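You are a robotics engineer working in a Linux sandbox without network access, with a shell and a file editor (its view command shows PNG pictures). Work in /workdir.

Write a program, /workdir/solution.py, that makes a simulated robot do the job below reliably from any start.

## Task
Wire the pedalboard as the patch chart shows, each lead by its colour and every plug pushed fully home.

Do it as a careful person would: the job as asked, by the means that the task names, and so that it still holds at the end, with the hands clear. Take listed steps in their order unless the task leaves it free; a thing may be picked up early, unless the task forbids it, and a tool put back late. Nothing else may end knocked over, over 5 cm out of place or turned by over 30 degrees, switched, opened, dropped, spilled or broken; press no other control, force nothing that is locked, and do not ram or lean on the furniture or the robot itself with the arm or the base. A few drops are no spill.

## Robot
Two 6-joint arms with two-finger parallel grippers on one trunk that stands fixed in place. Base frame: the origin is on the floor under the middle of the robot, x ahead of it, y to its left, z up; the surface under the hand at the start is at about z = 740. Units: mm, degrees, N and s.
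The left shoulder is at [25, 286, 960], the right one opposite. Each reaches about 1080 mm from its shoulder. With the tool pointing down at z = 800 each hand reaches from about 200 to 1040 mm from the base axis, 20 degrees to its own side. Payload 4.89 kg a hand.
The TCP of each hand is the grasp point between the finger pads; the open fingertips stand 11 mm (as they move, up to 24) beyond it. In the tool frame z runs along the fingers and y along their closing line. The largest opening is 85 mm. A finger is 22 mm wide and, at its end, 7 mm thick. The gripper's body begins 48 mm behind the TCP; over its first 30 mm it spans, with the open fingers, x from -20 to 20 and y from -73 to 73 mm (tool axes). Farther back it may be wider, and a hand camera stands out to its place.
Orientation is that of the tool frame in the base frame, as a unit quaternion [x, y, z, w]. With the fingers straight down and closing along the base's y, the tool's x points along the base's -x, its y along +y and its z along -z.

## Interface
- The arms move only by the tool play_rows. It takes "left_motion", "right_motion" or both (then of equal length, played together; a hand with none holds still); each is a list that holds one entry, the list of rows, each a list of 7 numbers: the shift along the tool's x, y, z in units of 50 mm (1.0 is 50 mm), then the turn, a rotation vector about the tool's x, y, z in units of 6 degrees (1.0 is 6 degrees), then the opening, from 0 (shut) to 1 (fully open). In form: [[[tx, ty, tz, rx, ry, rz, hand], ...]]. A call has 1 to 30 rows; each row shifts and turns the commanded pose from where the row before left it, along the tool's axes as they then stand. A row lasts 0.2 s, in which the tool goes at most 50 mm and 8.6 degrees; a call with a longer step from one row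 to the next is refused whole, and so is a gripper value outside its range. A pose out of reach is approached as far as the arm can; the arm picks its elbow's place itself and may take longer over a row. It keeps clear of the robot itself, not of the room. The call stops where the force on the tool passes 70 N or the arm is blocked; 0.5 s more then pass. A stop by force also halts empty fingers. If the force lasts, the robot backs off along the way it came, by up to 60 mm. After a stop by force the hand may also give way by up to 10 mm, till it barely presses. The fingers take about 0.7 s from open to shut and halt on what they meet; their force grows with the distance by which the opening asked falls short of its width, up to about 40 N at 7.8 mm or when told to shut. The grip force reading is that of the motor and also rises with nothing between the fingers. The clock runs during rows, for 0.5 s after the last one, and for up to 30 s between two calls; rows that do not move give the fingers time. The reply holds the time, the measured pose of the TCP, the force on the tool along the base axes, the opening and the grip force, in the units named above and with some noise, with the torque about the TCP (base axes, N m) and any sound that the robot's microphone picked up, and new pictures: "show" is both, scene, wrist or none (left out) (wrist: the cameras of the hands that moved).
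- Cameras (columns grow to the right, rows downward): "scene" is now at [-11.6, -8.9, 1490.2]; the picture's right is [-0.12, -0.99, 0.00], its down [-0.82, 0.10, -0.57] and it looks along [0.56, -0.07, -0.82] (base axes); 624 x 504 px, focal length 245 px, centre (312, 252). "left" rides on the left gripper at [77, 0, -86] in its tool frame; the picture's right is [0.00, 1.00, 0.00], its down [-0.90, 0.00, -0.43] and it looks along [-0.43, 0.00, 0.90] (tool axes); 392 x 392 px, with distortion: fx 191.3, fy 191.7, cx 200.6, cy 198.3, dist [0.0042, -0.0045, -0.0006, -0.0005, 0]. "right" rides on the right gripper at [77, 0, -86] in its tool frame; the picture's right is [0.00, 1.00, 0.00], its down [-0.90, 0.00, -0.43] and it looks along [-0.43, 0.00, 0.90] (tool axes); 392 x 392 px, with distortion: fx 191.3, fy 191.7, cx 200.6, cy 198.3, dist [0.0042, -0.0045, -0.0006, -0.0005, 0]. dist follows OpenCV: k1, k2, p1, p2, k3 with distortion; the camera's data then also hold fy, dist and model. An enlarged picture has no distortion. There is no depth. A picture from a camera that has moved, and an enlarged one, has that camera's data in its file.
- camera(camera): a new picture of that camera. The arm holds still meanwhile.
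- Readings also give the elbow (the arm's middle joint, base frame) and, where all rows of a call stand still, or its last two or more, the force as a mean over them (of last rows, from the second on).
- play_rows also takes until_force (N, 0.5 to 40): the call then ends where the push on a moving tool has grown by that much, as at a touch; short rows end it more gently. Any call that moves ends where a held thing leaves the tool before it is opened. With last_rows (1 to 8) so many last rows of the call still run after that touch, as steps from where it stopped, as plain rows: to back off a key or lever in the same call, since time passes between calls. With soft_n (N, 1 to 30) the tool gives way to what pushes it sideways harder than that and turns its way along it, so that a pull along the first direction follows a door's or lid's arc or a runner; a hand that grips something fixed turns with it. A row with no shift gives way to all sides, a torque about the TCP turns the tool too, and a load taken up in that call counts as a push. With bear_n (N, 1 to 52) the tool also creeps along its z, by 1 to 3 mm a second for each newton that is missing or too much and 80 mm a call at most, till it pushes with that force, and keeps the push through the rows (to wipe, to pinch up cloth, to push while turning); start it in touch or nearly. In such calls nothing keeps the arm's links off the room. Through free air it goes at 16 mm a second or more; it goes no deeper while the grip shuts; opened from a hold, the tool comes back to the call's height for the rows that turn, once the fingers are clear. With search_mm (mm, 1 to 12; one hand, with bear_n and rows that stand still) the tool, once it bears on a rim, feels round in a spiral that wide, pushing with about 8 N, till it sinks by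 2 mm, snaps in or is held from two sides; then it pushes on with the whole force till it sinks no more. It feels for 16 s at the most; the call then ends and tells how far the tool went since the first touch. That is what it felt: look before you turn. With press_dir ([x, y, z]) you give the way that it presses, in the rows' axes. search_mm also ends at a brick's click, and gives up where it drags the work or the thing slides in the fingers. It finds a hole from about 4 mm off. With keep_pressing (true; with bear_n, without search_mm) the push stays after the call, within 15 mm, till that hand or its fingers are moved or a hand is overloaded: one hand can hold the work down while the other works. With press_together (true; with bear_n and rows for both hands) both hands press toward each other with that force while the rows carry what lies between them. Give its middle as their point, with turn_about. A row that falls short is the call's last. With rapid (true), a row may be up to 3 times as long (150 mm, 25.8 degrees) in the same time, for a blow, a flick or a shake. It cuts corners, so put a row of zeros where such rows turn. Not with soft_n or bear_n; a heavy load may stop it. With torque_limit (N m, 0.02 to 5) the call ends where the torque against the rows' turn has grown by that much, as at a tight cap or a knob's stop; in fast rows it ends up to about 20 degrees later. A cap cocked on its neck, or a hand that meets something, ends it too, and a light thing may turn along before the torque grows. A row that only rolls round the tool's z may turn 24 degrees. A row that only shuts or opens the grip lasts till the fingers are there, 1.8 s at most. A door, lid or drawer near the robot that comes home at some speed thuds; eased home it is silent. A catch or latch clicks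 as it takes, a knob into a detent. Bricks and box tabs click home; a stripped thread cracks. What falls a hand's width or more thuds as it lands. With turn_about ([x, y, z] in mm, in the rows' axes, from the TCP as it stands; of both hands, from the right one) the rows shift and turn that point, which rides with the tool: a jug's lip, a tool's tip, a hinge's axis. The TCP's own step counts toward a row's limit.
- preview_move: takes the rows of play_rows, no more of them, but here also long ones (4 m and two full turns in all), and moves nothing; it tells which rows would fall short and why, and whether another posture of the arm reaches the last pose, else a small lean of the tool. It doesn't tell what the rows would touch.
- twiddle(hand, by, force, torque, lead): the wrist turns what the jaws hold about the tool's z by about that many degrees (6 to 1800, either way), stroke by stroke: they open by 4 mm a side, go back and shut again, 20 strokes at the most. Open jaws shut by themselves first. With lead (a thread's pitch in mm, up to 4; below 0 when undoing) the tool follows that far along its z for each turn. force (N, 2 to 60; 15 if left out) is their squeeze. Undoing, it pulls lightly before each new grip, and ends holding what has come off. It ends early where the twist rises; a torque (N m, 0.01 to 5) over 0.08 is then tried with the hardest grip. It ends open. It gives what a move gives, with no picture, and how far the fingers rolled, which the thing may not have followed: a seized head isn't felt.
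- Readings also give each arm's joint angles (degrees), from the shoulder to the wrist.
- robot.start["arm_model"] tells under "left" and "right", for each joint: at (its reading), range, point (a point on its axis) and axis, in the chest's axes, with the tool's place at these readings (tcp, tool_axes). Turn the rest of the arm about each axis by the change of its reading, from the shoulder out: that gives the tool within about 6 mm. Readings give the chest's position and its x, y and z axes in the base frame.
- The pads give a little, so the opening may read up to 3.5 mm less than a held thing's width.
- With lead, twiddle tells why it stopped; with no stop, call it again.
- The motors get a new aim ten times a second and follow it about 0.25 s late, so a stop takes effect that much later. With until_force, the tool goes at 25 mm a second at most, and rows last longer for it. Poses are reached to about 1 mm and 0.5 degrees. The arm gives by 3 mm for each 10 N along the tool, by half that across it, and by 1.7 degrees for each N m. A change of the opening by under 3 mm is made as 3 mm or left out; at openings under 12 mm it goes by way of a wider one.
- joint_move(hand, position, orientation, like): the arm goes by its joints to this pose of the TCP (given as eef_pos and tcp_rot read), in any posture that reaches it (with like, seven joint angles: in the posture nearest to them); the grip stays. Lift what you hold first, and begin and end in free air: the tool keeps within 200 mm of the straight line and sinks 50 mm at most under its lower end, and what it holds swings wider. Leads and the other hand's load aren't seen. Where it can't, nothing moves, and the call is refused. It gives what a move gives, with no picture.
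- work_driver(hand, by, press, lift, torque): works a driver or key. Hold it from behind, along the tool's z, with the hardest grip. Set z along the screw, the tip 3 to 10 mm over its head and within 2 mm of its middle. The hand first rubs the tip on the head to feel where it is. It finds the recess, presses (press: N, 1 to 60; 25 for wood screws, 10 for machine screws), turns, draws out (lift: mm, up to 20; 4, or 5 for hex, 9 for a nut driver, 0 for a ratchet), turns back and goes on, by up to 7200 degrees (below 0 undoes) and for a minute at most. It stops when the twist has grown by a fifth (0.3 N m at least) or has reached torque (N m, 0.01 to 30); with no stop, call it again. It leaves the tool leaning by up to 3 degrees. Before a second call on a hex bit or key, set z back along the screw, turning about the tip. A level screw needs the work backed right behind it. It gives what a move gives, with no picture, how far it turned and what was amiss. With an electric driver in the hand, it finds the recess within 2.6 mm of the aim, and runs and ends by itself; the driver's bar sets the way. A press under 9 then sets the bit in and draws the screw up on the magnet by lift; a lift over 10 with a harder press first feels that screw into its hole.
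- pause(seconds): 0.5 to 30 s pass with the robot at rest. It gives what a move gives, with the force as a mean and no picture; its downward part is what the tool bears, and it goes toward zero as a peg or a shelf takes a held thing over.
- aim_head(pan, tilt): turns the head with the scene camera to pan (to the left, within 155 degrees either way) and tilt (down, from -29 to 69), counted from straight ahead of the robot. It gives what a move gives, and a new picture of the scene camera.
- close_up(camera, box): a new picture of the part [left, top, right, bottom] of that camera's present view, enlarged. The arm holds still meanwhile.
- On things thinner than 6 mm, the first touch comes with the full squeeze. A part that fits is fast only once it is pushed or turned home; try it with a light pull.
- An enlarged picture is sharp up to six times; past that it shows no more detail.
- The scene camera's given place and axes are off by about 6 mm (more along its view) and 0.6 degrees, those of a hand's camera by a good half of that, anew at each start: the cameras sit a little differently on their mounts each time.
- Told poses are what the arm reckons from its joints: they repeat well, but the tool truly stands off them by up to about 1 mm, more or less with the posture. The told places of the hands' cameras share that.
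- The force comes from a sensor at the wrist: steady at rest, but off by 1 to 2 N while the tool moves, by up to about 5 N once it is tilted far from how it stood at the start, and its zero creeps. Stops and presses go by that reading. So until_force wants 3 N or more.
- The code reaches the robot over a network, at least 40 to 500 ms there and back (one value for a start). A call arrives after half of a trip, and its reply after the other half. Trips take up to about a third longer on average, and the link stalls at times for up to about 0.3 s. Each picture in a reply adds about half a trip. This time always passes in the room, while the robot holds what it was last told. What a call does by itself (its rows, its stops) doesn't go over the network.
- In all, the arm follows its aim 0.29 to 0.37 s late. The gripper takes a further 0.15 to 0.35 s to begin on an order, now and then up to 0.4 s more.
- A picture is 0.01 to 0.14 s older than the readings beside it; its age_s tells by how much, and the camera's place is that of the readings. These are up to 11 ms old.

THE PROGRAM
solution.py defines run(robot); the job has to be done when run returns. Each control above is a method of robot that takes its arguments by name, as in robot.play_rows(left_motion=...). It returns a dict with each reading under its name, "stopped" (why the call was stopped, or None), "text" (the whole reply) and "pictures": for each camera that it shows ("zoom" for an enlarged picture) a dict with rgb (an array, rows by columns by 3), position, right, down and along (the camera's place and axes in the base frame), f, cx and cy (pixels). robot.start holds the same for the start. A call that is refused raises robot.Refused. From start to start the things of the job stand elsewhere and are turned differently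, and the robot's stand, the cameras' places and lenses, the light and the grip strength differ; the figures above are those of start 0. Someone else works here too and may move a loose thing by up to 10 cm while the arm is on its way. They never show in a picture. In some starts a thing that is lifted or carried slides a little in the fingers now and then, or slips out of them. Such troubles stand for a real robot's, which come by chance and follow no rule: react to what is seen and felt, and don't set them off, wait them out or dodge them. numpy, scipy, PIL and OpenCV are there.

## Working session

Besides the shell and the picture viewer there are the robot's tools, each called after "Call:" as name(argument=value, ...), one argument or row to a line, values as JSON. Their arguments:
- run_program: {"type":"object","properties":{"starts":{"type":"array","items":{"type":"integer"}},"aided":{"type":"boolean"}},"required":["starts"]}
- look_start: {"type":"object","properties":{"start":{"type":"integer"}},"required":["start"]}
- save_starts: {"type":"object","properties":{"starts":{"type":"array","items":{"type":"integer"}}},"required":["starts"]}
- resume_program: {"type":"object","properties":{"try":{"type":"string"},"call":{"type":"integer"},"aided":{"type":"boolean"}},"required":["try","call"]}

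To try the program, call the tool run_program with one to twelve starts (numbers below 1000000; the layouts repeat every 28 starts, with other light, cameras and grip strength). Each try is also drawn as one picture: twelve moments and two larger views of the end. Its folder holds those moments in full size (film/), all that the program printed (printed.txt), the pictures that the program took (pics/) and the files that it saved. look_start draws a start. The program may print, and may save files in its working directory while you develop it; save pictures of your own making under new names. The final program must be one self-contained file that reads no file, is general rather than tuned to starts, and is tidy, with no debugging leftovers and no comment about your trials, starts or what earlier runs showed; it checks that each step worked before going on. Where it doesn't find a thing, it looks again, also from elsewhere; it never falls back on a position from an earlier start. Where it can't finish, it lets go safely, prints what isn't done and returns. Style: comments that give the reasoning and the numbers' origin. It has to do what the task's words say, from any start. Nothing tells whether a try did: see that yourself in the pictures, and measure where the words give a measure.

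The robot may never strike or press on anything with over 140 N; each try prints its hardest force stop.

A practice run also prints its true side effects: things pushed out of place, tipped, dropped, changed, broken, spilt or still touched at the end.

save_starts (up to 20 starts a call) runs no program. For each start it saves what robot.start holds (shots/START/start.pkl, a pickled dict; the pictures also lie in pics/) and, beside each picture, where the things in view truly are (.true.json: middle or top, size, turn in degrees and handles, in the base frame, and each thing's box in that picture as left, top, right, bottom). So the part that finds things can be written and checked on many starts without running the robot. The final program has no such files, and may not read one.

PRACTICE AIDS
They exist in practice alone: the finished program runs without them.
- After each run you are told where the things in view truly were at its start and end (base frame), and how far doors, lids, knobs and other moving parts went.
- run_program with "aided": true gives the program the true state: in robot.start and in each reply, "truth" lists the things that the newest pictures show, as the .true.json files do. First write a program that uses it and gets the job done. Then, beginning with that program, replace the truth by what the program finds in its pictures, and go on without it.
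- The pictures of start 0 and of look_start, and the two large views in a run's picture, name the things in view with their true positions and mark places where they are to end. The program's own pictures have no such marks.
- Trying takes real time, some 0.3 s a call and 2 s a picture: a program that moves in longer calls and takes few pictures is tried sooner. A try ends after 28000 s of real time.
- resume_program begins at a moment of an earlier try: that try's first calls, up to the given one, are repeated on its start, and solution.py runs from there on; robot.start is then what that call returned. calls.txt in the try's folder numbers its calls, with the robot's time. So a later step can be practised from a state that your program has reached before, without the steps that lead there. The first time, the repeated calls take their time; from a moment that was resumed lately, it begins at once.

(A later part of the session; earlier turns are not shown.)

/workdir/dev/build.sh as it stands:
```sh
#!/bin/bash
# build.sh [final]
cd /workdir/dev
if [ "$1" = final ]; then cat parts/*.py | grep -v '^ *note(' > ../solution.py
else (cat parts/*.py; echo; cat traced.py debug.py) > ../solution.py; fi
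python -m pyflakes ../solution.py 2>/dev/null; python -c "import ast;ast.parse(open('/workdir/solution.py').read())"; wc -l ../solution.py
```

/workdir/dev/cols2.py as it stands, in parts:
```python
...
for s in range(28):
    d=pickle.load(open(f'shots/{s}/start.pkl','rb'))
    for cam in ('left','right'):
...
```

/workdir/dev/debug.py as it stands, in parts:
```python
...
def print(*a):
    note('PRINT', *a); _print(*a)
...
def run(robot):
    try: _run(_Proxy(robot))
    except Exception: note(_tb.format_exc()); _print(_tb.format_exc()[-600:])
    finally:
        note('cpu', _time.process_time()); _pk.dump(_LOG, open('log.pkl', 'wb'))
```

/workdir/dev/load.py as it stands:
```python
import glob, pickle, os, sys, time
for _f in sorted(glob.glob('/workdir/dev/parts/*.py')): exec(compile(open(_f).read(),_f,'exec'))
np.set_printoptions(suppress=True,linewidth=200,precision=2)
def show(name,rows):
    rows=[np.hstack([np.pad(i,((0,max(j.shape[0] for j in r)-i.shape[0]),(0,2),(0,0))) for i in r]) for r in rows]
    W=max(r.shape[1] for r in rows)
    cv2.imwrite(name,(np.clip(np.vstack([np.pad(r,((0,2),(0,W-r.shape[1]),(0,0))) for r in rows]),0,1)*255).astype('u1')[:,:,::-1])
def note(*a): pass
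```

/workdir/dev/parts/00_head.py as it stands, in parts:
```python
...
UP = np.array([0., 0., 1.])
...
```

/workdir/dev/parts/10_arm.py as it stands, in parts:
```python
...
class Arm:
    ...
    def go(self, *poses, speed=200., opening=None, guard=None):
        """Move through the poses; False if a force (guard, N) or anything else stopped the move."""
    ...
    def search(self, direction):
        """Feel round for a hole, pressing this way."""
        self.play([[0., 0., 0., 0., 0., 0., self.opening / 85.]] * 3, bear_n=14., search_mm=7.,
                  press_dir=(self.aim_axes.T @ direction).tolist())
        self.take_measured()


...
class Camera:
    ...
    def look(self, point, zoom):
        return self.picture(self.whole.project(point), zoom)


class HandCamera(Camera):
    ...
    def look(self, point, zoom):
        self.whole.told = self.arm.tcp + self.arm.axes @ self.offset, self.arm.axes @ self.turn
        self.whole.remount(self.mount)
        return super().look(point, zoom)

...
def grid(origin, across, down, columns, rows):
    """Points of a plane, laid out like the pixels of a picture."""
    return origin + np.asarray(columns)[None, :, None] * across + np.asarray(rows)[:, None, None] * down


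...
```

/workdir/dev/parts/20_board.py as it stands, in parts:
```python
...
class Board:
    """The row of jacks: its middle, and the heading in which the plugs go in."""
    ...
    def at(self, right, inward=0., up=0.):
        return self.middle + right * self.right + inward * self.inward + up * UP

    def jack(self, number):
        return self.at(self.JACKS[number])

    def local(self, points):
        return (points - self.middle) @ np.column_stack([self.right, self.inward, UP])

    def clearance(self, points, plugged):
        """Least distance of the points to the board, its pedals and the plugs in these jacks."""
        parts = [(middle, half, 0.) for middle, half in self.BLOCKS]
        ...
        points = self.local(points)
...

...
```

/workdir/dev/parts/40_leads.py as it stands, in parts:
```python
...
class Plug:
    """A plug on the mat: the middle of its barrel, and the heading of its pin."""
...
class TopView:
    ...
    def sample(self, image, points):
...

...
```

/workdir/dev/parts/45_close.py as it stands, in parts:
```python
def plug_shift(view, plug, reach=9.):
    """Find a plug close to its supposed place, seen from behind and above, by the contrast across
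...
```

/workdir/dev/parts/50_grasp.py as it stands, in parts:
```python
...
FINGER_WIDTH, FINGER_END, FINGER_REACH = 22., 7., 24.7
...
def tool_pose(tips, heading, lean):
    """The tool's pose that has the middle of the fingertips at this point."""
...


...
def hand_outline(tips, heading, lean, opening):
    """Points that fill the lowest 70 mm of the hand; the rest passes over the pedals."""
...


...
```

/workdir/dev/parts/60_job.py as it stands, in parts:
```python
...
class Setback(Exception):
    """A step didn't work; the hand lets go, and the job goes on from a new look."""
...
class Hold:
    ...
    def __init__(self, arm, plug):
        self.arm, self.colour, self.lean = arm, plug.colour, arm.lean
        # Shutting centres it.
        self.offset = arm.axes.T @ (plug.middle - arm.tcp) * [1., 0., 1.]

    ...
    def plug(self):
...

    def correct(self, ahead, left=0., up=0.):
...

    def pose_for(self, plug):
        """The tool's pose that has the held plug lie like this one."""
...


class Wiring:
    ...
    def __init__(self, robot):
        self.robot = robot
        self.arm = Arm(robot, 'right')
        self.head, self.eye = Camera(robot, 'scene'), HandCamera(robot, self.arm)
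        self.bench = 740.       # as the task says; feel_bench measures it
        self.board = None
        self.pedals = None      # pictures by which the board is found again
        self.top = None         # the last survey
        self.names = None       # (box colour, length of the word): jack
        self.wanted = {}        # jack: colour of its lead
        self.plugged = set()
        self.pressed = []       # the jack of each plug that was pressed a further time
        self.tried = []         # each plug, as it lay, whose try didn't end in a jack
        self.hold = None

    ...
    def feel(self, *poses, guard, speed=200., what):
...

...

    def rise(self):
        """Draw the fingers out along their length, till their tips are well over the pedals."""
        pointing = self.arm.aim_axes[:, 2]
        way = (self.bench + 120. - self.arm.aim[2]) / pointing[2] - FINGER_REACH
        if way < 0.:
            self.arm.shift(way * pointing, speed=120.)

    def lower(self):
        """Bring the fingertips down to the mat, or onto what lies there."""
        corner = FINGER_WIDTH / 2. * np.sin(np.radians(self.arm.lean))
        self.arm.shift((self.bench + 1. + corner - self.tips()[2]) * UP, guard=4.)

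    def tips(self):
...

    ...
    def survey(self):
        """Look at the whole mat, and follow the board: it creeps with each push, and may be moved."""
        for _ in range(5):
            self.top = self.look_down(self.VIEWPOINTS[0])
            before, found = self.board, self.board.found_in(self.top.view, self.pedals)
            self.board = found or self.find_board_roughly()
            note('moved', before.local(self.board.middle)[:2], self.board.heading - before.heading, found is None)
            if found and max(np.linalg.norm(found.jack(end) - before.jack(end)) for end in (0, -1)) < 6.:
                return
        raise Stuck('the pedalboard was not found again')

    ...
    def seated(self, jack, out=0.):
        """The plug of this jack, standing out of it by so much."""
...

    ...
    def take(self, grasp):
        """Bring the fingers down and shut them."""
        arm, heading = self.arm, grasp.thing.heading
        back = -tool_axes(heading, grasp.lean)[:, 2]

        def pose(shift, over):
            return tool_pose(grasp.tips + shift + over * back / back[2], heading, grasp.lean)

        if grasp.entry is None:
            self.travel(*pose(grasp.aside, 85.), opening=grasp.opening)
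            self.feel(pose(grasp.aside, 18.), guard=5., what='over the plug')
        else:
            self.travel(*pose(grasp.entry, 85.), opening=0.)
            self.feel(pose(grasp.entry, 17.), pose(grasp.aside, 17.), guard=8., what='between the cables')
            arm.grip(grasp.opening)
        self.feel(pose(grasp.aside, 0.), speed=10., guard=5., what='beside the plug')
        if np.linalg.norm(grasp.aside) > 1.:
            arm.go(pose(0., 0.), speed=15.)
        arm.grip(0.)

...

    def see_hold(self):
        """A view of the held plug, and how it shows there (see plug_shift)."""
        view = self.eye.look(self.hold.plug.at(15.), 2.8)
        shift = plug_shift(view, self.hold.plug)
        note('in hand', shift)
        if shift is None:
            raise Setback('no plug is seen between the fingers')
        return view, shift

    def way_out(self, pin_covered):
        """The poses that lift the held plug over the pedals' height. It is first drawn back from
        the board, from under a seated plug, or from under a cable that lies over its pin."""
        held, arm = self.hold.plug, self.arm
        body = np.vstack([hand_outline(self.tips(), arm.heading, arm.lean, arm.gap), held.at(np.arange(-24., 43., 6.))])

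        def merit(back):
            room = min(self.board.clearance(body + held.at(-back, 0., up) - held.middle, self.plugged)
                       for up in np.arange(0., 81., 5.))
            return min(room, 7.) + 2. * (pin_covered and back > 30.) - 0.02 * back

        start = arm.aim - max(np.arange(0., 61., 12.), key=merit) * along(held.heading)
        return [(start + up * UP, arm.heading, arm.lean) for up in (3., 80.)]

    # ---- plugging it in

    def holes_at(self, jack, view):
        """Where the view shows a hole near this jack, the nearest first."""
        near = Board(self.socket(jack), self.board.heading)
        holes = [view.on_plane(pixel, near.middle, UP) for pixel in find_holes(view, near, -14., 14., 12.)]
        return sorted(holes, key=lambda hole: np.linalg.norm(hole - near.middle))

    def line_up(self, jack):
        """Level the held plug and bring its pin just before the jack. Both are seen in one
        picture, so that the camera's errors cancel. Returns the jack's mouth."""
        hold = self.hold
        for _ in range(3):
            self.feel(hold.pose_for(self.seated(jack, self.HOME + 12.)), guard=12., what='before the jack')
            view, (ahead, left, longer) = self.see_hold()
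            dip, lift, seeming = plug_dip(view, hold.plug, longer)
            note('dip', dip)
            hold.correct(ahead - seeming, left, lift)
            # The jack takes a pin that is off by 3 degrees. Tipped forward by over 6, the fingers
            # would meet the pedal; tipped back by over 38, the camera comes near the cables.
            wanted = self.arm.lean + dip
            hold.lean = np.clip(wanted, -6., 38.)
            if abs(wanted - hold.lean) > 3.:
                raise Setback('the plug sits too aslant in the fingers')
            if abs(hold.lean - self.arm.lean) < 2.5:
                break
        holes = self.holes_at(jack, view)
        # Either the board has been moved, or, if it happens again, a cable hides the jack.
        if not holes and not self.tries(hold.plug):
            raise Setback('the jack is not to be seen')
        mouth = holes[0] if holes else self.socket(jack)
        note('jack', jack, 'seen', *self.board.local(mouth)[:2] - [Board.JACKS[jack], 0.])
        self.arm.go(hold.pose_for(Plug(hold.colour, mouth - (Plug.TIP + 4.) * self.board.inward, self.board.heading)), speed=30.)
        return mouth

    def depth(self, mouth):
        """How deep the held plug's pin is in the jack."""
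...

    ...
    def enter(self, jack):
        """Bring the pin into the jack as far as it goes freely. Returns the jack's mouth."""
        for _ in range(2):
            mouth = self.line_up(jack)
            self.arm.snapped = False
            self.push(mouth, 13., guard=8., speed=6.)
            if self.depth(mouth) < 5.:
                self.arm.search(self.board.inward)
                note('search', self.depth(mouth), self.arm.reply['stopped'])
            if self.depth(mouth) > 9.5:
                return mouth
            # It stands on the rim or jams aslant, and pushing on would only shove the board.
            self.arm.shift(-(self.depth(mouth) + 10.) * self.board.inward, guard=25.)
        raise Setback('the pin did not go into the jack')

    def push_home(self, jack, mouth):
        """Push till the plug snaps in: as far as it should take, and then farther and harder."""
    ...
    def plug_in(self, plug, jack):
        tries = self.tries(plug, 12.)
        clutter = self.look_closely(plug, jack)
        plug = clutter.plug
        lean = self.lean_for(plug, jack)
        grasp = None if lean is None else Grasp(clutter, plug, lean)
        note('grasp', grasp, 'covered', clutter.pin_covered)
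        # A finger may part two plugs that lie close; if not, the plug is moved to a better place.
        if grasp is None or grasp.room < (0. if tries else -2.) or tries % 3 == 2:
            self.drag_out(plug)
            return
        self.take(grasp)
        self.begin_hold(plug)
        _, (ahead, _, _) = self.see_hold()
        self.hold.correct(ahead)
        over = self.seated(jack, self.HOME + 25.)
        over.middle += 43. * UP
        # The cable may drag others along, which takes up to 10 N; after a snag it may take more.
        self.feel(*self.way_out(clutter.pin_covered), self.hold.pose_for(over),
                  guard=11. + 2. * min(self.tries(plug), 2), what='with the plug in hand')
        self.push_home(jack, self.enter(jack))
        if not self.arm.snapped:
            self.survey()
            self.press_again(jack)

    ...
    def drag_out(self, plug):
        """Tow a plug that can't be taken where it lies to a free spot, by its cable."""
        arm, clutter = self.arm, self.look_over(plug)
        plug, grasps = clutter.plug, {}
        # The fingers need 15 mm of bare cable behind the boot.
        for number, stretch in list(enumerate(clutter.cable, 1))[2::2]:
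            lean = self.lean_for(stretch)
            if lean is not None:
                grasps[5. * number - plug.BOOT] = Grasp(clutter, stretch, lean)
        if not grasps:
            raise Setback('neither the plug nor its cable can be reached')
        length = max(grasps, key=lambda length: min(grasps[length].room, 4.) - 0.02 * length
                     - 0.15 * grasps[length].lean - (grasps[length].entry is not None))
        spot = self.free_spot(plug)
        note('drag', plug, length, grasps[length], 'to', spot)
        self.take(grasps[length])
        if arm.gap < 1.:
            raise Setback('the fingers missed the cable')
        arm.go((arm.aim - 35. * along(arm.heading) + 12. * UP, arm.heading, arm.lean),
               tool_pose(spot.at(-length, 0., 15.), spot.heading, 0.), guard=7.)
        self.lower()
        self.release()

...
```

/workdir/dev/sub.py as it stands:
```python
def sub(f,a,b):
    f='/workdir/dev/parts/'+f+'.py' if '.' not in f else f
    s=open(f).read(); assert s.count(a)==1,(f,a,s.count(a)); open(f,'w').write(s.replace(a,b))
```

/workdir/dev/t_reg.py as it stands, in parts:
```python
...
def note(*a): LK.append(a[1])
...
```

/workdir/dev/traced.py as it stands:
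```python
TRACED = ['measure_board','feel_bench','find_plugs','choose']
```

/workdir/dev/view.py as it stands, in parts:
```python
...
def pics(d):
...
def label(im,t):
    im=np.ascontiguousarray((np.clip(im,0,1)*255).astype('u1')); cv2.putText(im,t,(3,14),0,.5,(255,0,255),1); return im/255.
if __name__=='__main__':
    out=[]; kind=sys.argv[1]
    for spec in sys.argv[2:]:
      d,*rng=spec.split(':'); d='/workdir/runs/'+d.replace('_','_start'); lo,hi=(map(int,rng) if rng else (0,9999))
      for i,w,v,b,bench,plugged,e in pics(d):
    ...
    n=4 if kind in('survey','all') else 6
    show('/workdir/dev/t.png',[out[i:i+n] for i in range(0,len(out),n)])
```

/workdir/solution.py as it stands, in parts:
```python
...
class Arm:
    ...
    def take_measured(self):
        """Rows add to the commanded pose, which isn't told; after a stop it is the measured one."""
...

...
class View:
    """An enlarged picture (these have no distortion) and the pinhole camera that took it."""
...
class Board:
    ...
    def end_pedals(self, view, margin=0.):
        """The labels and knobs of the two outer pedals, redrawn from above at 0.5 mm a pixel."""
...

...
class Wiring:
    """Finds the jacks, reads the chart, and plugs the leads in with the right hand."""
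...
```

```bash
cd /workdir/dev && python - <<'EOF'
import pickle,numpy as np
for d,ns in (('014_start7',(79,129,189,194,235)),('014_start10',(73,78,100,105))):
    L=pickle.load(open('runs/%s/log.pkl'%d,'rb'))
    for n in ns:
        r=L[n-1]['reply']; rows=L[n-1]['args']['right_motion'][0]
        print(d,n,len(rows),np.round(np.array(rows[0])[:3]*50,2),'dt',round(r['t']-L[n-2]['reply']['t'],1),r['stopped'],r['right_wrist_force'],r['right_moment'],L[n-2]['reply']['right_wrist_force'],L[n-2]['reply']['right_moment'])
print(L[72]['reply']['text'])
EOF
awk '{n=substr($2,2)+0} n>=148 && n<=176' runs/014_start7/log.txt | cut -c1-170
```

```text
014_start7 79 15 [-1.14 -0.   -0.02] dt 2.2 stopped in row 8 (right hand): the force on the tool changed by as much as was asked; the commanded pose now lies on the row's line, as far along as the tool got [-0.5, 1.3, -0.2] [-0.19, -0.07, 0.0] [-0.4, 0.9, -0.5] [-0.14, -0.07, 0.0]
014_start7 129 15 [-1.19 -0.   -0.03] dt 3.1 stopped in row 12 (right hand): the force on the tool changed by as much as was asked; the commanded pose now lies on the row's line, as far along as the tool got [-0.6, 0.5, 0.7] [-0.03, -0.07, 0.0] [-0.5, 1.0, -0.6] [-0.14, -0.05, -0.01]
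014_start7 189 14 [-1.2  -0.   -0.02] dt 2.6 stopped in row 10 (right hand): the force on the tool changed by as much as was asked; the commanded pose now lies on the row's line, as far along as the tool got [0.2, 0.5, -0.4] [-0.06, 0.03, -0.01] [-0.5, 0.8, -0.2] [-0.13, -0.06, 0.0]
014_start7 194 15 [-1.2   0.   -0.03] dt 2.3 stopped in row 9 (right hand): the force on the tool changed by as much as was asked; the commanded pose now lies on the row's line, as far along as the tool got [0.6, 0.7, -0.5] [-0.1, 0.08, 0.0] [-0.8, 0.2, -0.4] [-0.04, -0.1, 0.01]
014_start7 235 14 [-1.18  0.   -0.03] dt 2.8 stopped in row 11 (right hand): the force on the tool changed by as much as was asked; the commanded pose now lies on the row's line, as far along as the tool got [-0.9, 0.9, -0.3] [-0.1, -0.13, -0.02] [-0.8, 0.5, -0.5] [-0.04, -0.1, -0.02]
014_start10 73 15 [-1.16  0.    0.09] dt 3.0 stopped in row 11 (right hand): the force on the tool changed by as much as was asked; the commanded pose now lies on the row's line, as far along as the tool got [0.4, -0.1, 0.3] [0.01, -0.05, -0.03] [-0.3, 0.1, -0.4] [0.01, -0.06, 0.02]
014_start10 78 15 [-1.15  0.    0.08] dt 3.0 stopped in row 11 (right hand): the force on the tool changed by as much as was asked; the commanded pose now lies on the row's line, as far along as the tool got [-0.3, 0.4, 0.0] [-0.05, -0.05, -0.01] [-0.5, 0.1, -0.5] [0.0, -0.1, 0.0]
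014_start10 100 15 [-1.15 -0.    0.08] dt 3.2 stopped in row 12 (right hand): the force on the tool changed by as much as was asked; the commanded pose now lies on the row's line, as far along as the tool got [0.5, 0.3, 0.4] [-0.03, -0.03, -0.01] [-0.3, -0.3, -0.3] [0.05, -0.08, 0.0]
014_start10 105 15 [-1.17 -0.    0.09] dt 3.8 None [-1.6, -2.7, 1.5] [-0.03, -0.12, -0.04] [-0.3, 0.3, 0.1] [-0.03, -0.05, 0.0]
t: 138.3
left_eef_pos: [329.6, 430.1, 1080.0]
left_tcp_rot: [0.0, 1.0, 0.0, 0.001]
left_wrist_force: [-0.4, 0.3, -0.1]
left_moment: [-0.03, -0.03, -0.01]
left_finger_gap: 85.1
left_grasp_force: 0.1
left_joint angles: [-31.9, -37.3, 0.0, 123.8, 86.6, 90.0, -31.9]
left_elbow: [-155.0, 278.0, 1298.0]
right_eef_pos: [858.3, -12.3, 803.1]
right_tcp_rot: [-0.367, 0.929, 0.013, 0.034]
right_wrist_force: [0.4, -0.1, 0.3]
right_moment: [0.01, -0.05, -0.03]
right_finger_gap: 14.1
right_grasp_force: 29.8
right_joint angles: [18.0, 66.2, 0.0, 37.6, 107.6, 88.3, -25.1]
right_elbow: [427.9, -293.1, 1131.8]
right joints allow a turn about the tool's z of: [200.0, -150.0]
chest position: [-0.0, -0.2, 960.0]
chest axes: [[1.0, 0.0, 0.0], [0.0, 1.0, 0.0], [0.0, 0.0, 1.0]]
head pan, tilt: [3.0, 40.0]
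stopped in row 11 (right hand): the force on the tool changed by as much as was asked; the commanded pose now lies on the row's line, as far along as the tool got
 283.9 #148     grip:150<take:1136<plug_in:1256 [ -77.8 -132.   -18.7] F [-0.5  0.9  0.4] gap 13.6
 283.9 #149 in hand [-4.6  0.1 -0.2]
 293.5 #150     go:131<feel:864<plug_in:1263 [-114.3  -64.4   60.9] F [-0.1  0.5 -1.3] gap 13.6
 296.0 #151     go:131<feel:864<line_up:1180 [-113.8  -51.2   18.6] F [-1.5  0.5 -0.2] gap 13.6
 296.0 #152 in hand [-0.5  0.7 -0.2]
 296.0 #152 dip 1.1
 296.0 #152 jack 2 seen -0.2 0.7
 297.3 #153     go:131<line_up:1199<enter:1217 [-113.5  -41.8   18.3] F [-0.9 -0.2  0.3] gap 13.6
 301.0 #154     go:131<shift:145<push:1209 [-113.2  -27.2   18.2] F [-0.3 -6.2 -2.2] gap 13.6
 301.0 #154 push 13.0 True snapped False depth 10.5 force 6.2
 301.9 #155     go:131<shift:145<push:1212 [-113.2  -27.5   17.9] F [-0.5 -1.2 -1.2] gap 13.6
 305.6 #156     go:131<shift:145<push:1209 [-113.4  -10.8   18.3] F [ -1.7 -17.6   2.2] gap 13.6
 305.6 #156 push 33.5 True snapped False depth 26.7 force 17.6
 306.7 #157     go:131<shift:145<push:1212 [-113.5  -11.2   17.9] F [ 0.6  2.9 -3.7] gap 13.6
 308.9 #158     go:131<shift:145<push:1209 [-114.    -7.4   18.1] F [-1.6  3.7 -1.8] gap 13.6 stopped in row 8 (right hand): the force on the tool changed by as muc
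 308.9 #158 push 38.0 False snapped False depth 30.3 force -3.7
 310.7 #159     grip:150<release:1242<push_home:1238 [-114.    -7.4   18.2] F [-0.8 -0.5  0. ] gap 25.5
 312.2 #160     go:131<shift:145<rise:883 [-113.5  -10.1  100.7] F [-0.7  0.6 -0.3] gap 25.5
 314.1 #161     go:131<travel:871<look_down:950 [   1.7 -101.5  250.2] F [-1.2  0.7 -0.6] gap 25.2
 314.1 #162 moved [-1.1  2.8] -0.7 False
 316.3 #163     go:131<travel:871<press_again:1276 [-114.4  -29.4   89.8] F [-0.8  0.5  0.5] gap 25.5
 316.3 #164 press 2 [10.1 -0.2  0.2]
 320.0 #165     go:131<feel:864<press_again:1285 [-113.6  -22.5   18.8] F [-0.9  0.5  1. ] gap 25.2
 321.3 #166     grip:150<press_again:1286<plug_in:1268 [-113.4  -22.5   18.9] F [-0.7 -0.4  1. ] gap 13.9
 323.0 #167     go:131<shift:145<push:1209 [-113.1  -20.2   18.7] F [ -0.4 -15.1   2.1] gap 13.6 heard: snap
 323.0 #167 push 33.5 True snapped True depth 29.4 force 15.1
 324.1 #168     go:131<shift:145<push:1212 [-113.1  -20.4   18.5] F [ 1.3 -2.4  0.1] gap 13.6
 325.4 #169     grip:150<release:1242<push_home:1238 [-113.2  -20.2   19.1] F [-0.4 -0.4  0.2] gap 25.5
 327.0 #170     go:131<shift:145<rise:883 [-113.   -27.9  100.5] F [-1.3  0.8 -1. ] gap 25.5
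 328.9 #171     go:131<travel:871<look_down:950 [   0.6 -101.7  250.5] F [-0.8  0.1  0.6] gap 25.5
 328.9 #172 moved [ 0.3 -0.2] 0.1 False
 331.2 #173     go:131<travel:871<look_down:950 [-190.2  -52.6  193.8] F [-0.3  0.8 -0.1] gap 25.5
 334.2 #175     go:131<travel:871<look_down:950 [195.7 -96.6 193.8] F [-0.1  0.6  0. ] gap 25.5
 334.2 #176 find_plugs -> (blue@[-216. -138.]/-24/1.22 blue@[-260. -118.]/-23/1.18 white@[ 226. -126.]/-22/1.18 white@[ 182. -107.]/-20/0.82)
 334.2 #176 choose -> (white@[ 182. -107.]/-20/0.82 5)
```

```bash
cd /workdir/dev && cat > story.py <<'EOF'
# story.py RUN_START[:lo:hi] ... : the survey before each choice
exec(open("view.py").read().split("if __name__")[0])
import re
rows=[]
for spec in sys.argv[1:]:
    d,*rng=spec.split(':'); d='/workdir/runs/'+d.replace('_','_start'); lo,hi=(map(int,rng) if rng else (0,9999))
    T=open(d+'/log.txt').read(); C=[(int(n),c,j) for n,c,j in re.findall(r'#(\d+) choose -> \((\w+)@.* (\d)\)',T)]+[(9999,'end','')]
    S=[(i,v,b) for i,w,v,b,bench,plugged,e in pics(d) if w[1:3]==['look_down','survey']]
    out=[]
    for n,c,j in C:
        i,v,b=[s for s in S if s[0]<=n][-1]
        if lo<=i<=hi: out.append(label(v.sample(grid(b.at(0,0,-37),b.right,-b.inward,np.arange(-330,330,2.),np.arange(-50,320,2.))),'%s #%d %s %s'%(d.split('start')[-1],i,c,j)))
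    rows+=[out[i:i+6] for i in range(0,len(out),6)]
show('/workdir/dev/t.png',rows)
EOF
python story.py 014_18:0:290 014_7 014_8 014_10
```

```text
(no output)
```

View /workdir/dev/t.png

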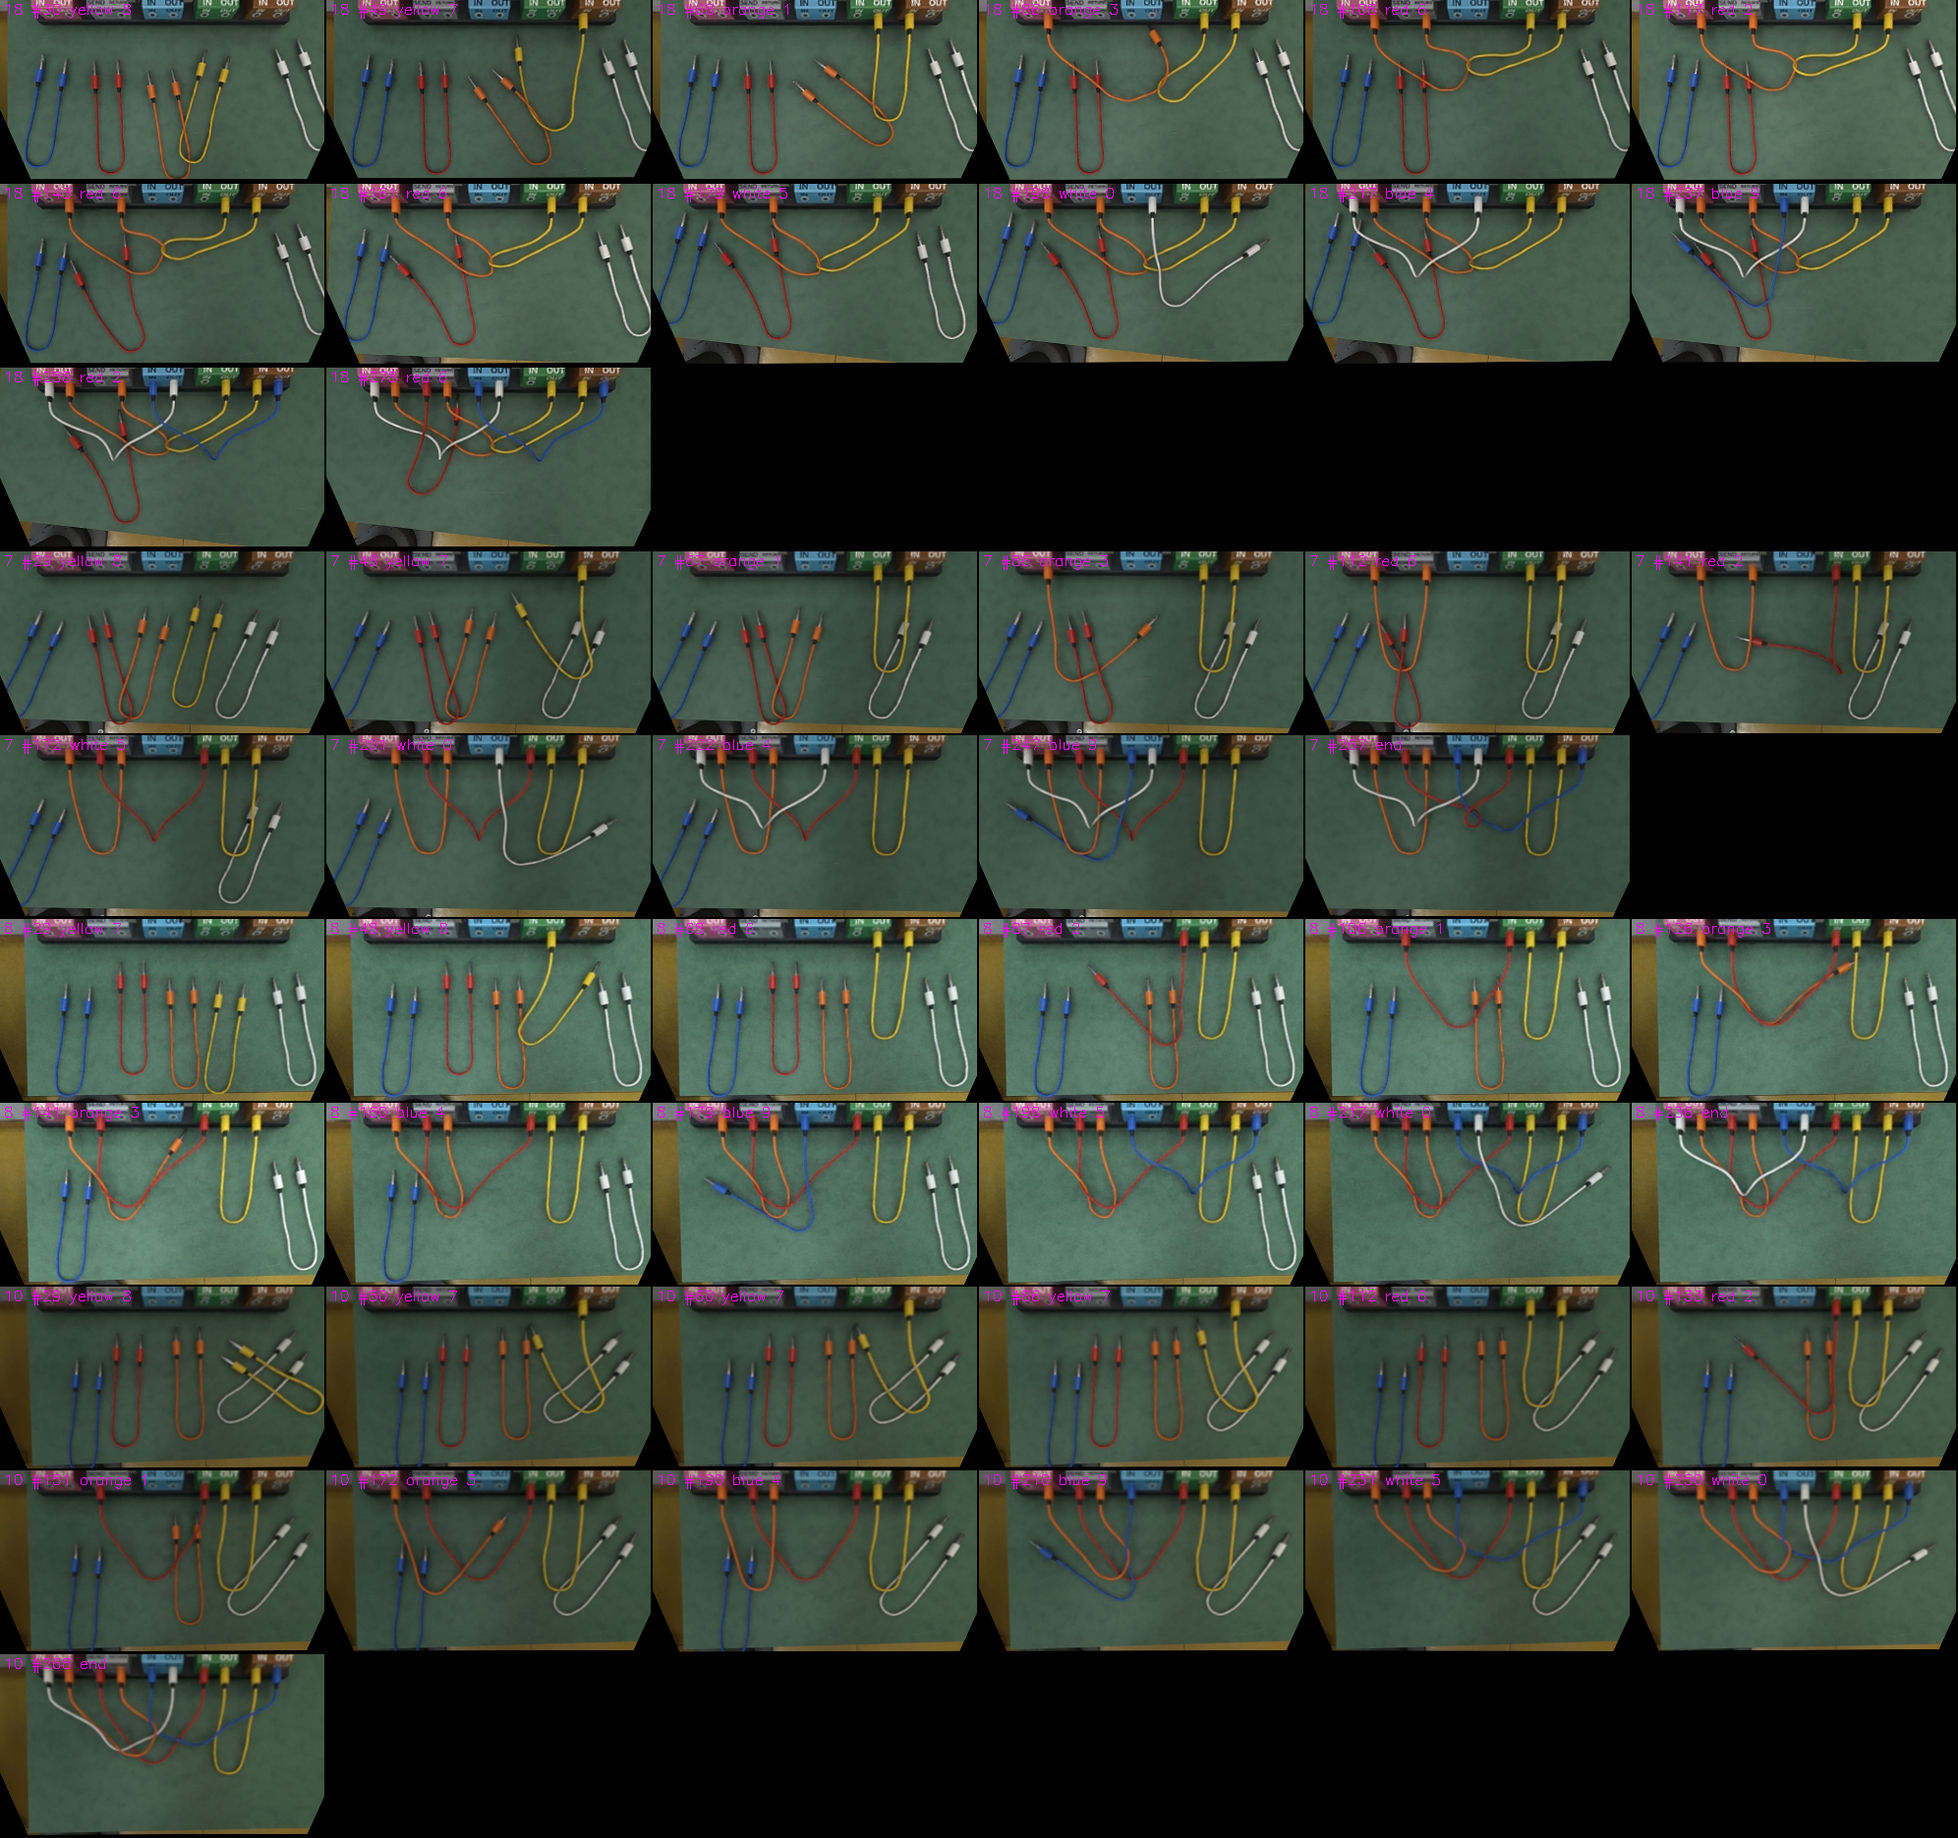

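```bash
cd /workdir/dev && for d in runs/011_start* runs/014_start*; do grep -B2 "stopped beside" $d/log.txt | grep "go:.*stopped" | cut -c1-125 | sed "s|^|${d#runs/} |"; done; grep -h "take:113[3]" runs/014_start{1,2,7}/log.txt | head -8 | cut -c1-110; python view.py hover 014_10:50:66 014_18:106:112 014_18:292:352
```

```text
011_start12  652.4 #325     go:131<feel:805<take:1061 [-76.8 -57.6  -7.6] F [-2.4 -3.   1.4] gap 23.7 stopped in row 8 (right hand): the 
011_start22  545.3 #264     go:131<feel:805<take:1061 [ 183.5 -112.7  -15.4] F [-0.8  1.   0.8] gap 24.1 stopped in row 9 (right hand): t
014_start10  108.2 #57     go:131<feel:864<take:1133 [101.1 -64.1 -14.3] F [0.3 0.4 0.8] gap 19.5 stopped in row 9 (right hand): the forc
014_start18  224.6 #114     go:131<feel:864<take:1133 [ -90.6 -118.5   -6. ] F [-0.6 -0.5  2.1] gap 24.0 stopped in row 7 (right hand): t
014_start18  644.3 #300     go:131<feel:864<take:1133 [ 49.9 -82.4 -15.4] F [1.  0.8 2.5] gap 24.0 stopped in row 9 (right hand): the for
014_start18  718.8 #342     go:131<feel:864<take:1133 [  14.  -108.9   -7.4] F [0.4 0.  2.7] gap 16.0 stopped in row 7 (right hand): the 
  59.4 #34     go:131<feel:864<take:1133 [106.5 -92.7 -19. ] F [ 0.1 -0.1  0.3] gap 24.2
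  98.5 #53     go:131<feel:864<take:1133 [ 58.9 -75.8 -18.5] F [ 0.4 -0.4 -0.4] gap 25.4
 136.2 #72     go:131<feel:864<take:1133 [-40.5 -81.1 -18.7] F [-0.2  0.1  0.7] gap 25.4
 177.4 #91     go:131<feel:864<take:1133 [  2.1 -74.9 -19.6] F [0.  0.  0.5] gap 25.4
 218.0 #111     go:131<feel:864<take:1133 [ -75.9 -127.3  -19.1] F [ 0.  -0.1  0.4] gap 24.2
 264.4 #131     go:131<feel:864<take:1133 [-113.7 -130.   -18.4] F [-0.1 -0.4  0.2] gap 24.2
 306.1 #151     go:131<feel:864<take:1133 [-160.3 -108.6  -18.4] F [ 0.5 -0.5  0.4] gap 24.2
 349.4 #170     go:131<feel:864<take:1133 [-212.1  -94.1  -18.2] F [0.6 0.  0.7] gap 25.4
```

View /workdir/dev/t.png

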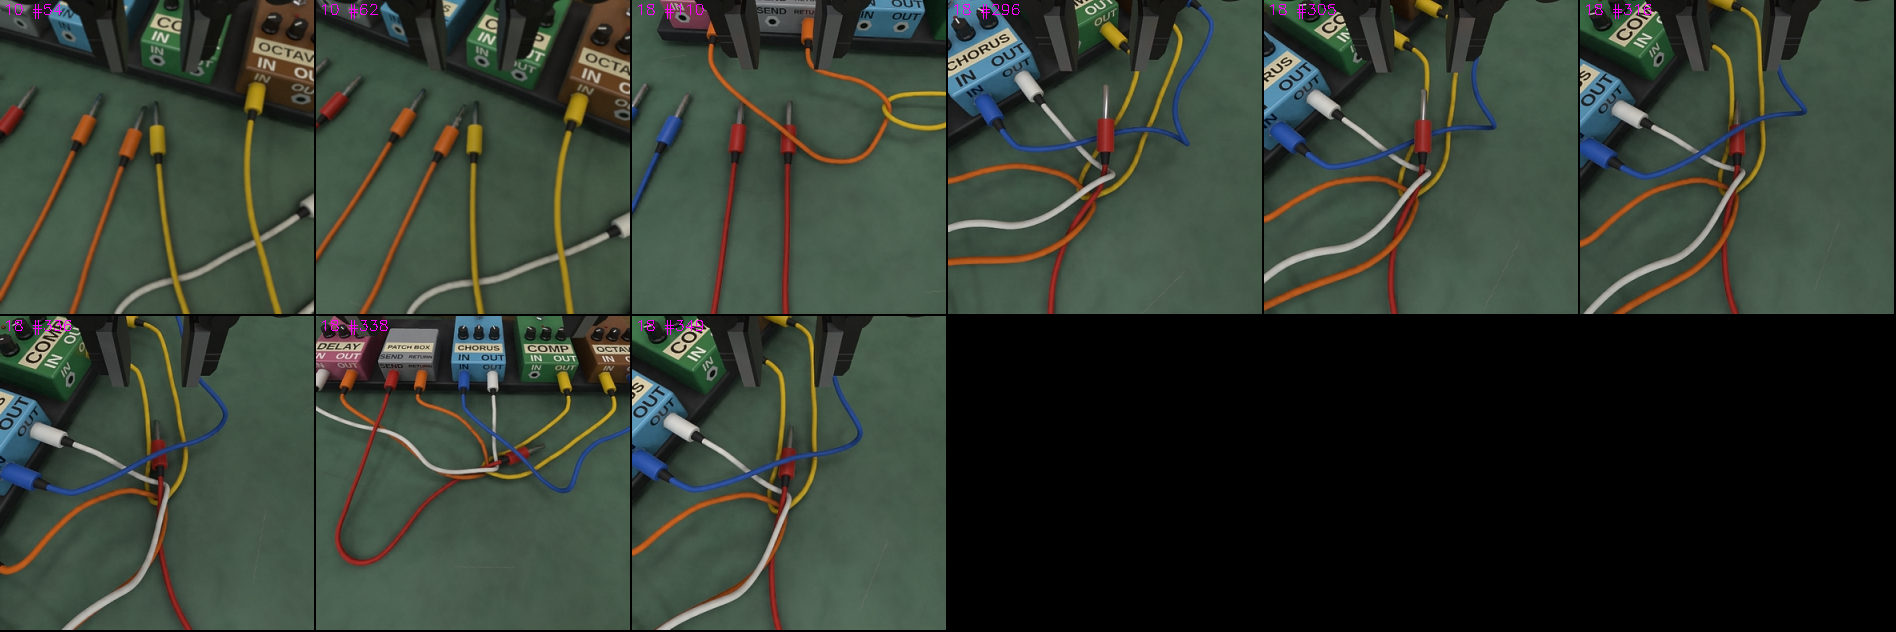

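```bash
cd /workdir/dev && python - <<'EOF'
from sub import sub
J='60_job'
s=open('parts/60_job.py').read()
def between(a,b,new):
    global s
    i=s.index(a); j=s.index(b,i); s=s[:i]+new+s[j:]
between('    def rise(self)','    def lower(self)','''    def give_way(self):
        """Follow the pull of a taut cable for a short way, unless that leads into the board; False if there is none."""
        arm = self.arm
        pull = (arm.force - self.rest_force) * [1., 1., 0.]
        if np.linalg.norm(pull) < 2.5:
            return False
        step = 20. * pull / np.linalg.norm(pull)
        body = hand_outline(self.tips(), arm.heading, arm.lean, arm.gap)
        if self.hold:
            body = np.vstack([body, self.hold.plug.at(Plug.TIP)])
        note('give way', pull @ self.board.right, pull @ self.board.inward)
        return self.board.clearance(body + step, self.plugged) > 3. and arm.shift(step, guard=8.)

    def slacken(self):
        for _ in range(5):
            if not self.give_way():
                return

    def rise(self):
        """Draw the fingers out along their length, till their tips are well over the pedals.
        A taut cable would cling to the pads and tow the board; a slack one falls off."""
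        for _ in range(6):
            pointing = self.arm.aim_axes[:, 2]
            way = (self.bench + 120. - self.arm.aim[2]) / pointing[2] - FINGER_REACH
            if way > -1.:
                return
            self.arm.shift(way * pointing, guard=6.)
            self.slacken()

''')
between('    def see_hold','    def way_out','''    def see_hold(self):
        """A view of the held plug, and how it shows there (see plug_shift)."""
        view = self.eye.look(self.hold.plug.at(15.), 2.8)
        shift = plug_shift(view, self.hold.plug, 12.)
        note('in hand', shift)
        self.hold.seen |= shift is not None
        return view, shift

''')
between('    # ---- plugging it in','    def holes_at','''    def carry(self, jack, pin_covered):
        """Bring the held plug over its jack. Its cable may drag others along, which takes up to 10 N."""
        over = self.seated(jack, self.HOME + 25.)
        over.middle += 43. * UP
        if not self.arm.go(*self.way_out(pin_covered), self.hold.pose_for(over), guard=11.):
            # The fingers have hooked the loop of a plugged lead. Held high with its pin raised,
            # the plug lets the loop slide off backward.
            note('snag')
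            self.slacken()
            rights = self.board.local(self.tips())[0], Board.JACKS[jack]
            high = [tool_pose(self.board.at(right, -60., 120.), self.board.heading, 40.) for right in rights]
            self.feel(*high, self.hold.pose_for(over), guard=13., what='with the plug in hand')

    # ---- plugging it in

''')
between('            view, (ahead, left, longer) = self.see_hold()','            dip, lift','''            view, shift = self.see_hold()
            if shift is None:
                # A cable may hide the boot now, but the plug must have been seen once.
                if hold.seen:
                    break
                raise Setback('no plug is seen between the fingers')
            ahead, left, longer = shift
''')
between('        _, (ahead, _, _) = self.see_hold()','        self.push_home(jack, self.enter(jack))','''        _, shift = self.see_hold()
        if shift is not None:
            self.hold.correct(*shift[:2])
        self.carry(jack, clutter.pin_covered)
''')
open('parts/60_job.py','w').write(s)
sub(J,'''        self.arm, self.colour, self.lean = arm, plug.colour, arm.lean
''','''        self.arm, self.colour, self.lean, self.seen = arm, plug.colour, arm.lean, False
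''')
sub(J,'''        self.top = None         # the last survey
''','''        self.top = None         # the last survey
        self.rest_force = self.arm.force    # the sensor's zero creeps, and is taken anew at each survey
''')
sub(J,'''            before, found = self.board, self.board.found_in''','''            self.rest_force = self.arm.force
            before, found = self.board, self.board.found_in''')
sub(J,'''        self.arm.go(hold.pose_for(Plug(hold.colour, mouth - (Plug.TIP + 4.) * self.board.inward, self.board.heading)), speed=30.)
''','''        before = Plug(hold.colour, mouth - (Plug.TIP + 4.) * self.board.inward, self.board.heading)
        self.feel(hold.pose_for(before), guard=12., what='before the jack')
''')
sub(J,'''            if self.depth(mouth) < 5.:
                self.arm.search(self.board.inward)
                note('search', self.depth(mouth), self.arm.reply['stopped'])
            if self.depth(mouth) > 9.5:
                return mouth
''','''            if self.depth(mouth) > 9.5:
                return mouth
            self.arm.search(self.board.inward)
            note('search', self.depth(mouth))
            if self.depth(mouth) > 12.:
                return mouth
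''')
sub(J,'''        self.feel(pose(grasp.aside, 0.), speed=10., guard=5., what='beside the plug')
''','''        # A finger that only grazes a neighbour gets past it at a second, firmer go.
        if not arm.go(pose(grasp.aside, 0.), speed=10., guard=5.):
            self.feel(pose(grasp.aside, 0.), speed=10., guard=9., what='beside the plug')
''')
sub(J,'''               tool_pose(spot.at(-length, 0., 15.), spot.heading, 0.), guard=7.)
        self.lower()
''','''               tool_pose(spot.at(-length, 0., 15.), spot.heading, 0.), guard=7.)
        self.lower()
''')
sub(J,'''        """Bring the fingertips down to the mat, or onto what lies there."""
''','''        """Bring the fingertips down to the mat, or onto what lies there."""
        self.slacken()
''')
EOF
sed -n '/def let_go/,/# ---- the whole/p' parts/60_job.py; ./build.sh; sed -n '140,146p' runs/014_start18/calls.txt | cut -c1-150
```

```text
    def let_go(self):
        """Lay a held plug down on a free spot, and lift the hand clear."""
        arm = self.arm
        if self.hold is not None and arm.gap > 10.:
            # Straight back first, out of the jack and away from the row.
            arm.shift(-np.clip(self.board.local(self.hold.plug.middle)[1] + 80., 0., 70.) * self.board.inward, guard=25.)
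            spot = self.free_spot(self.hold.plug)
            note('lay down', spot)
            spot.middle += 70. * UP
            arm.go(self.hold.pose_for(spot), guard=7.)
            self.lower()
        if arm.opening == 0. and arm.gap > 0.5:
            arm.grip(max(arm.gap + 10., 12.))
        self.hold = None
        self.rise()

    # ---- the whole
1507 ../solution.py
140 278.4 s play_rows
141 280.2 s play_rows
142 282.3 s play_rows
143 282.4 s close_up
144 284.4 s play_rows
145 284.6 s close_up
146 285.9 s play_rows
```

```bash
cd /workdir/dev && ls shots | tr '\n' ' '; python - <<'EOF'
from sub import sub
sub('/workdir/dev/debug.py',"_pk.dump(_LOG, open('log.pkl', 'wb'))","_pk.dump(_LOG, open('log.pkl', 'wb')); _pk.dump(dict(robot.start), open('start.pkl', 'wb'))")
EOF
cat > resume.py <<'EOF'
# resume.py RUN_START CALL [steps] : debug build that takes up the state of a try after a survey's move (CALL = that play_rows)
exec(open("view.py").read().split("if __name__")[0])
import base64, zlib
d='/workdir/runs/'+sys.argv[1].replace('_','_start'); n=int(sys.argv[2]); steps=int(sys.argv[3]) if sys.argv[3:] else 30
p=d+'/start.pkl'; start=pickle.load(open(p if os.path.exists(p) else '/workdir/shots/%s/start.pkl'%d.split('start')[-1],'rb'))
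start.pop('truth',None)
for q in start['pictures'].values(): q['rgb']=np.zeros_like(q['rgb'])
S=[x for x in pics(d) if x[1][1:3]==['look_down','survey']]
i,w,v,b,bench,plugged,e=S[0]; pedals=b.end_pedals(v)
mid,hd,mount,bench,plugged=pickle.load(open(d+'/log.pkl','rb'))[n-1]['state']
blob=base64.b64encode(zlib.compress(pickle.dumps((start,pedals,mid,hd,mount,bench,plugged)))).decode()
os.system('./build.sh')
open('../solution.py','a').write('''
import base64, zlib
_start, _ped, _mid, _hd, _mount, _bench, _plugged = _pk.loads(zlib.decompress(base64.b64decode(%r)))
_init = Wiring.__init__
def _resumed(self, robot):
    now, robot.start = robot.start, _start
    _init(self, robot)
    self.arm.reply = now; self.arm.opening = self.arm.gap; self.arm.take_measured(); self.rest_force = self.arm.force
    self.board, self.eye.mount, self.bench, self.plugged, self.pedals, self.names = Board(_mid, _hd), _mount, _bench, set(_plugged), _ped, True
    self.wanted = {2:'red',6:'red',7:'yellow',8:'yellow',9:'blue',4:'blue',5:'white',0:'white',1:'orange',3:'orange'}
    self.head.whole = View(robot.aim_head(pan=3., tilt=40.)['pictures']['scene'])
    robot.start = {**_start, **{k: v for k, v in now.items() if k != 'pictures'}}
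Wiring.__init__ = _resumed; Wiring.STEPS = %d
''' % (blob, steps))
EOF
python resume.py 014_18 142 8
```

```text
0 1 10 11 12 13 14 15 16 17 18 19 2 20 21 22 23 24 25 26 27 3 4 5 6 7 8 9 1507 ../solution.py
```

Call:
resume_program(
  try="014_start18",
  call=142,
  aided=true,
)

```text
start 18: the program ran to its end; ended at 593 s after 128 calls; force stops 0; side effects: none; picture: runs/015_start18/film.png
truly, at the start (base frame, mm): red patch lead middle [571.0, 27.0, 743.0]; red patch plug middle [635.0, 131.0, 747.0], turned -43.0 degrees; red patch plug middle [670.0, 99.0, 747.0], turned -43.0 degrees; yellow patch lead middle [716.0, -86.0, 744.0]; yellow patch plug middle [806.0, -4.0, 747.0], turned -60.0 degrees; yellow patch plug middle [830.0, -47.0, 747.0], turned -61.0 degrees; blue patch lead middle [480.0, 133.0, 743.0]; blue patch plug middle [565.0, 219.0, 747.0], turned -56.0 degrees; blue patch plug middle [592.0, 180.0, 747.0], turned -56.0 degrees; white patch lead middle [897.0, -234.0, 743.0]; white patch plug middle [923.0, -115.0, 747.0], turned -24.0 degrees; white patch plug middle [966.0, -134.0, 747.0], turned -24.0 degrees; orange patch lead middle [653.0, -76.0, 744.0]; orange patch plug middle [701.0, 37.0, 747.0], turned -34.0 degrees; orange patch plug middle [740.0, 6.0, 747.0], turned -33.0 degrees
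truly, at the end (base frame, mm): red patch lead middle [717.0, 56.0, 764.0]; red patch plug middle [726.0, 188.0, 784.0], turned -45.0 degrees; red patch plug middle [860.0, 54.0, 784.0], turned -45.0 degrees; yellow patch lead middle [809.0, -4.0, 768.0]; yellow patch plug middle [887.0, 27.0, 784.0], turned -45.0 degrees; yellow patch plug middle [927.0, -13.0, 784.0], turned -46.0 degrees; blue patch lead middle [812.0, -21.0, 780.0]; blue patch plug middle [955.0, -40.0, 784.0], turned -45.0 degrees; blue patch plug middle [793.0, 121.0, 784.0], turned -44.0 degrees; white patch lead middle [678.0, 111.0, 783.0]; white patch plug middle [820.0, 95.0, 784.0], turned -45.0 degrees; white patch plug middle [659.0, 255.0, 784.0], turned -45.0 degrees; orange patch lead middle [706.0, 97.0, 770.0]; orange patch plug middle [686.0, 228.0, 784.0], turned -44.0 degrees; orange patch plug middle [753.0, 161.0, 784.0], turned -45.0 degrees; pedalboard middle [860.0, 161.0, 780.0], turned -45.0 degrees
All leads are plugged as the chart shows, and seen fully home.
```

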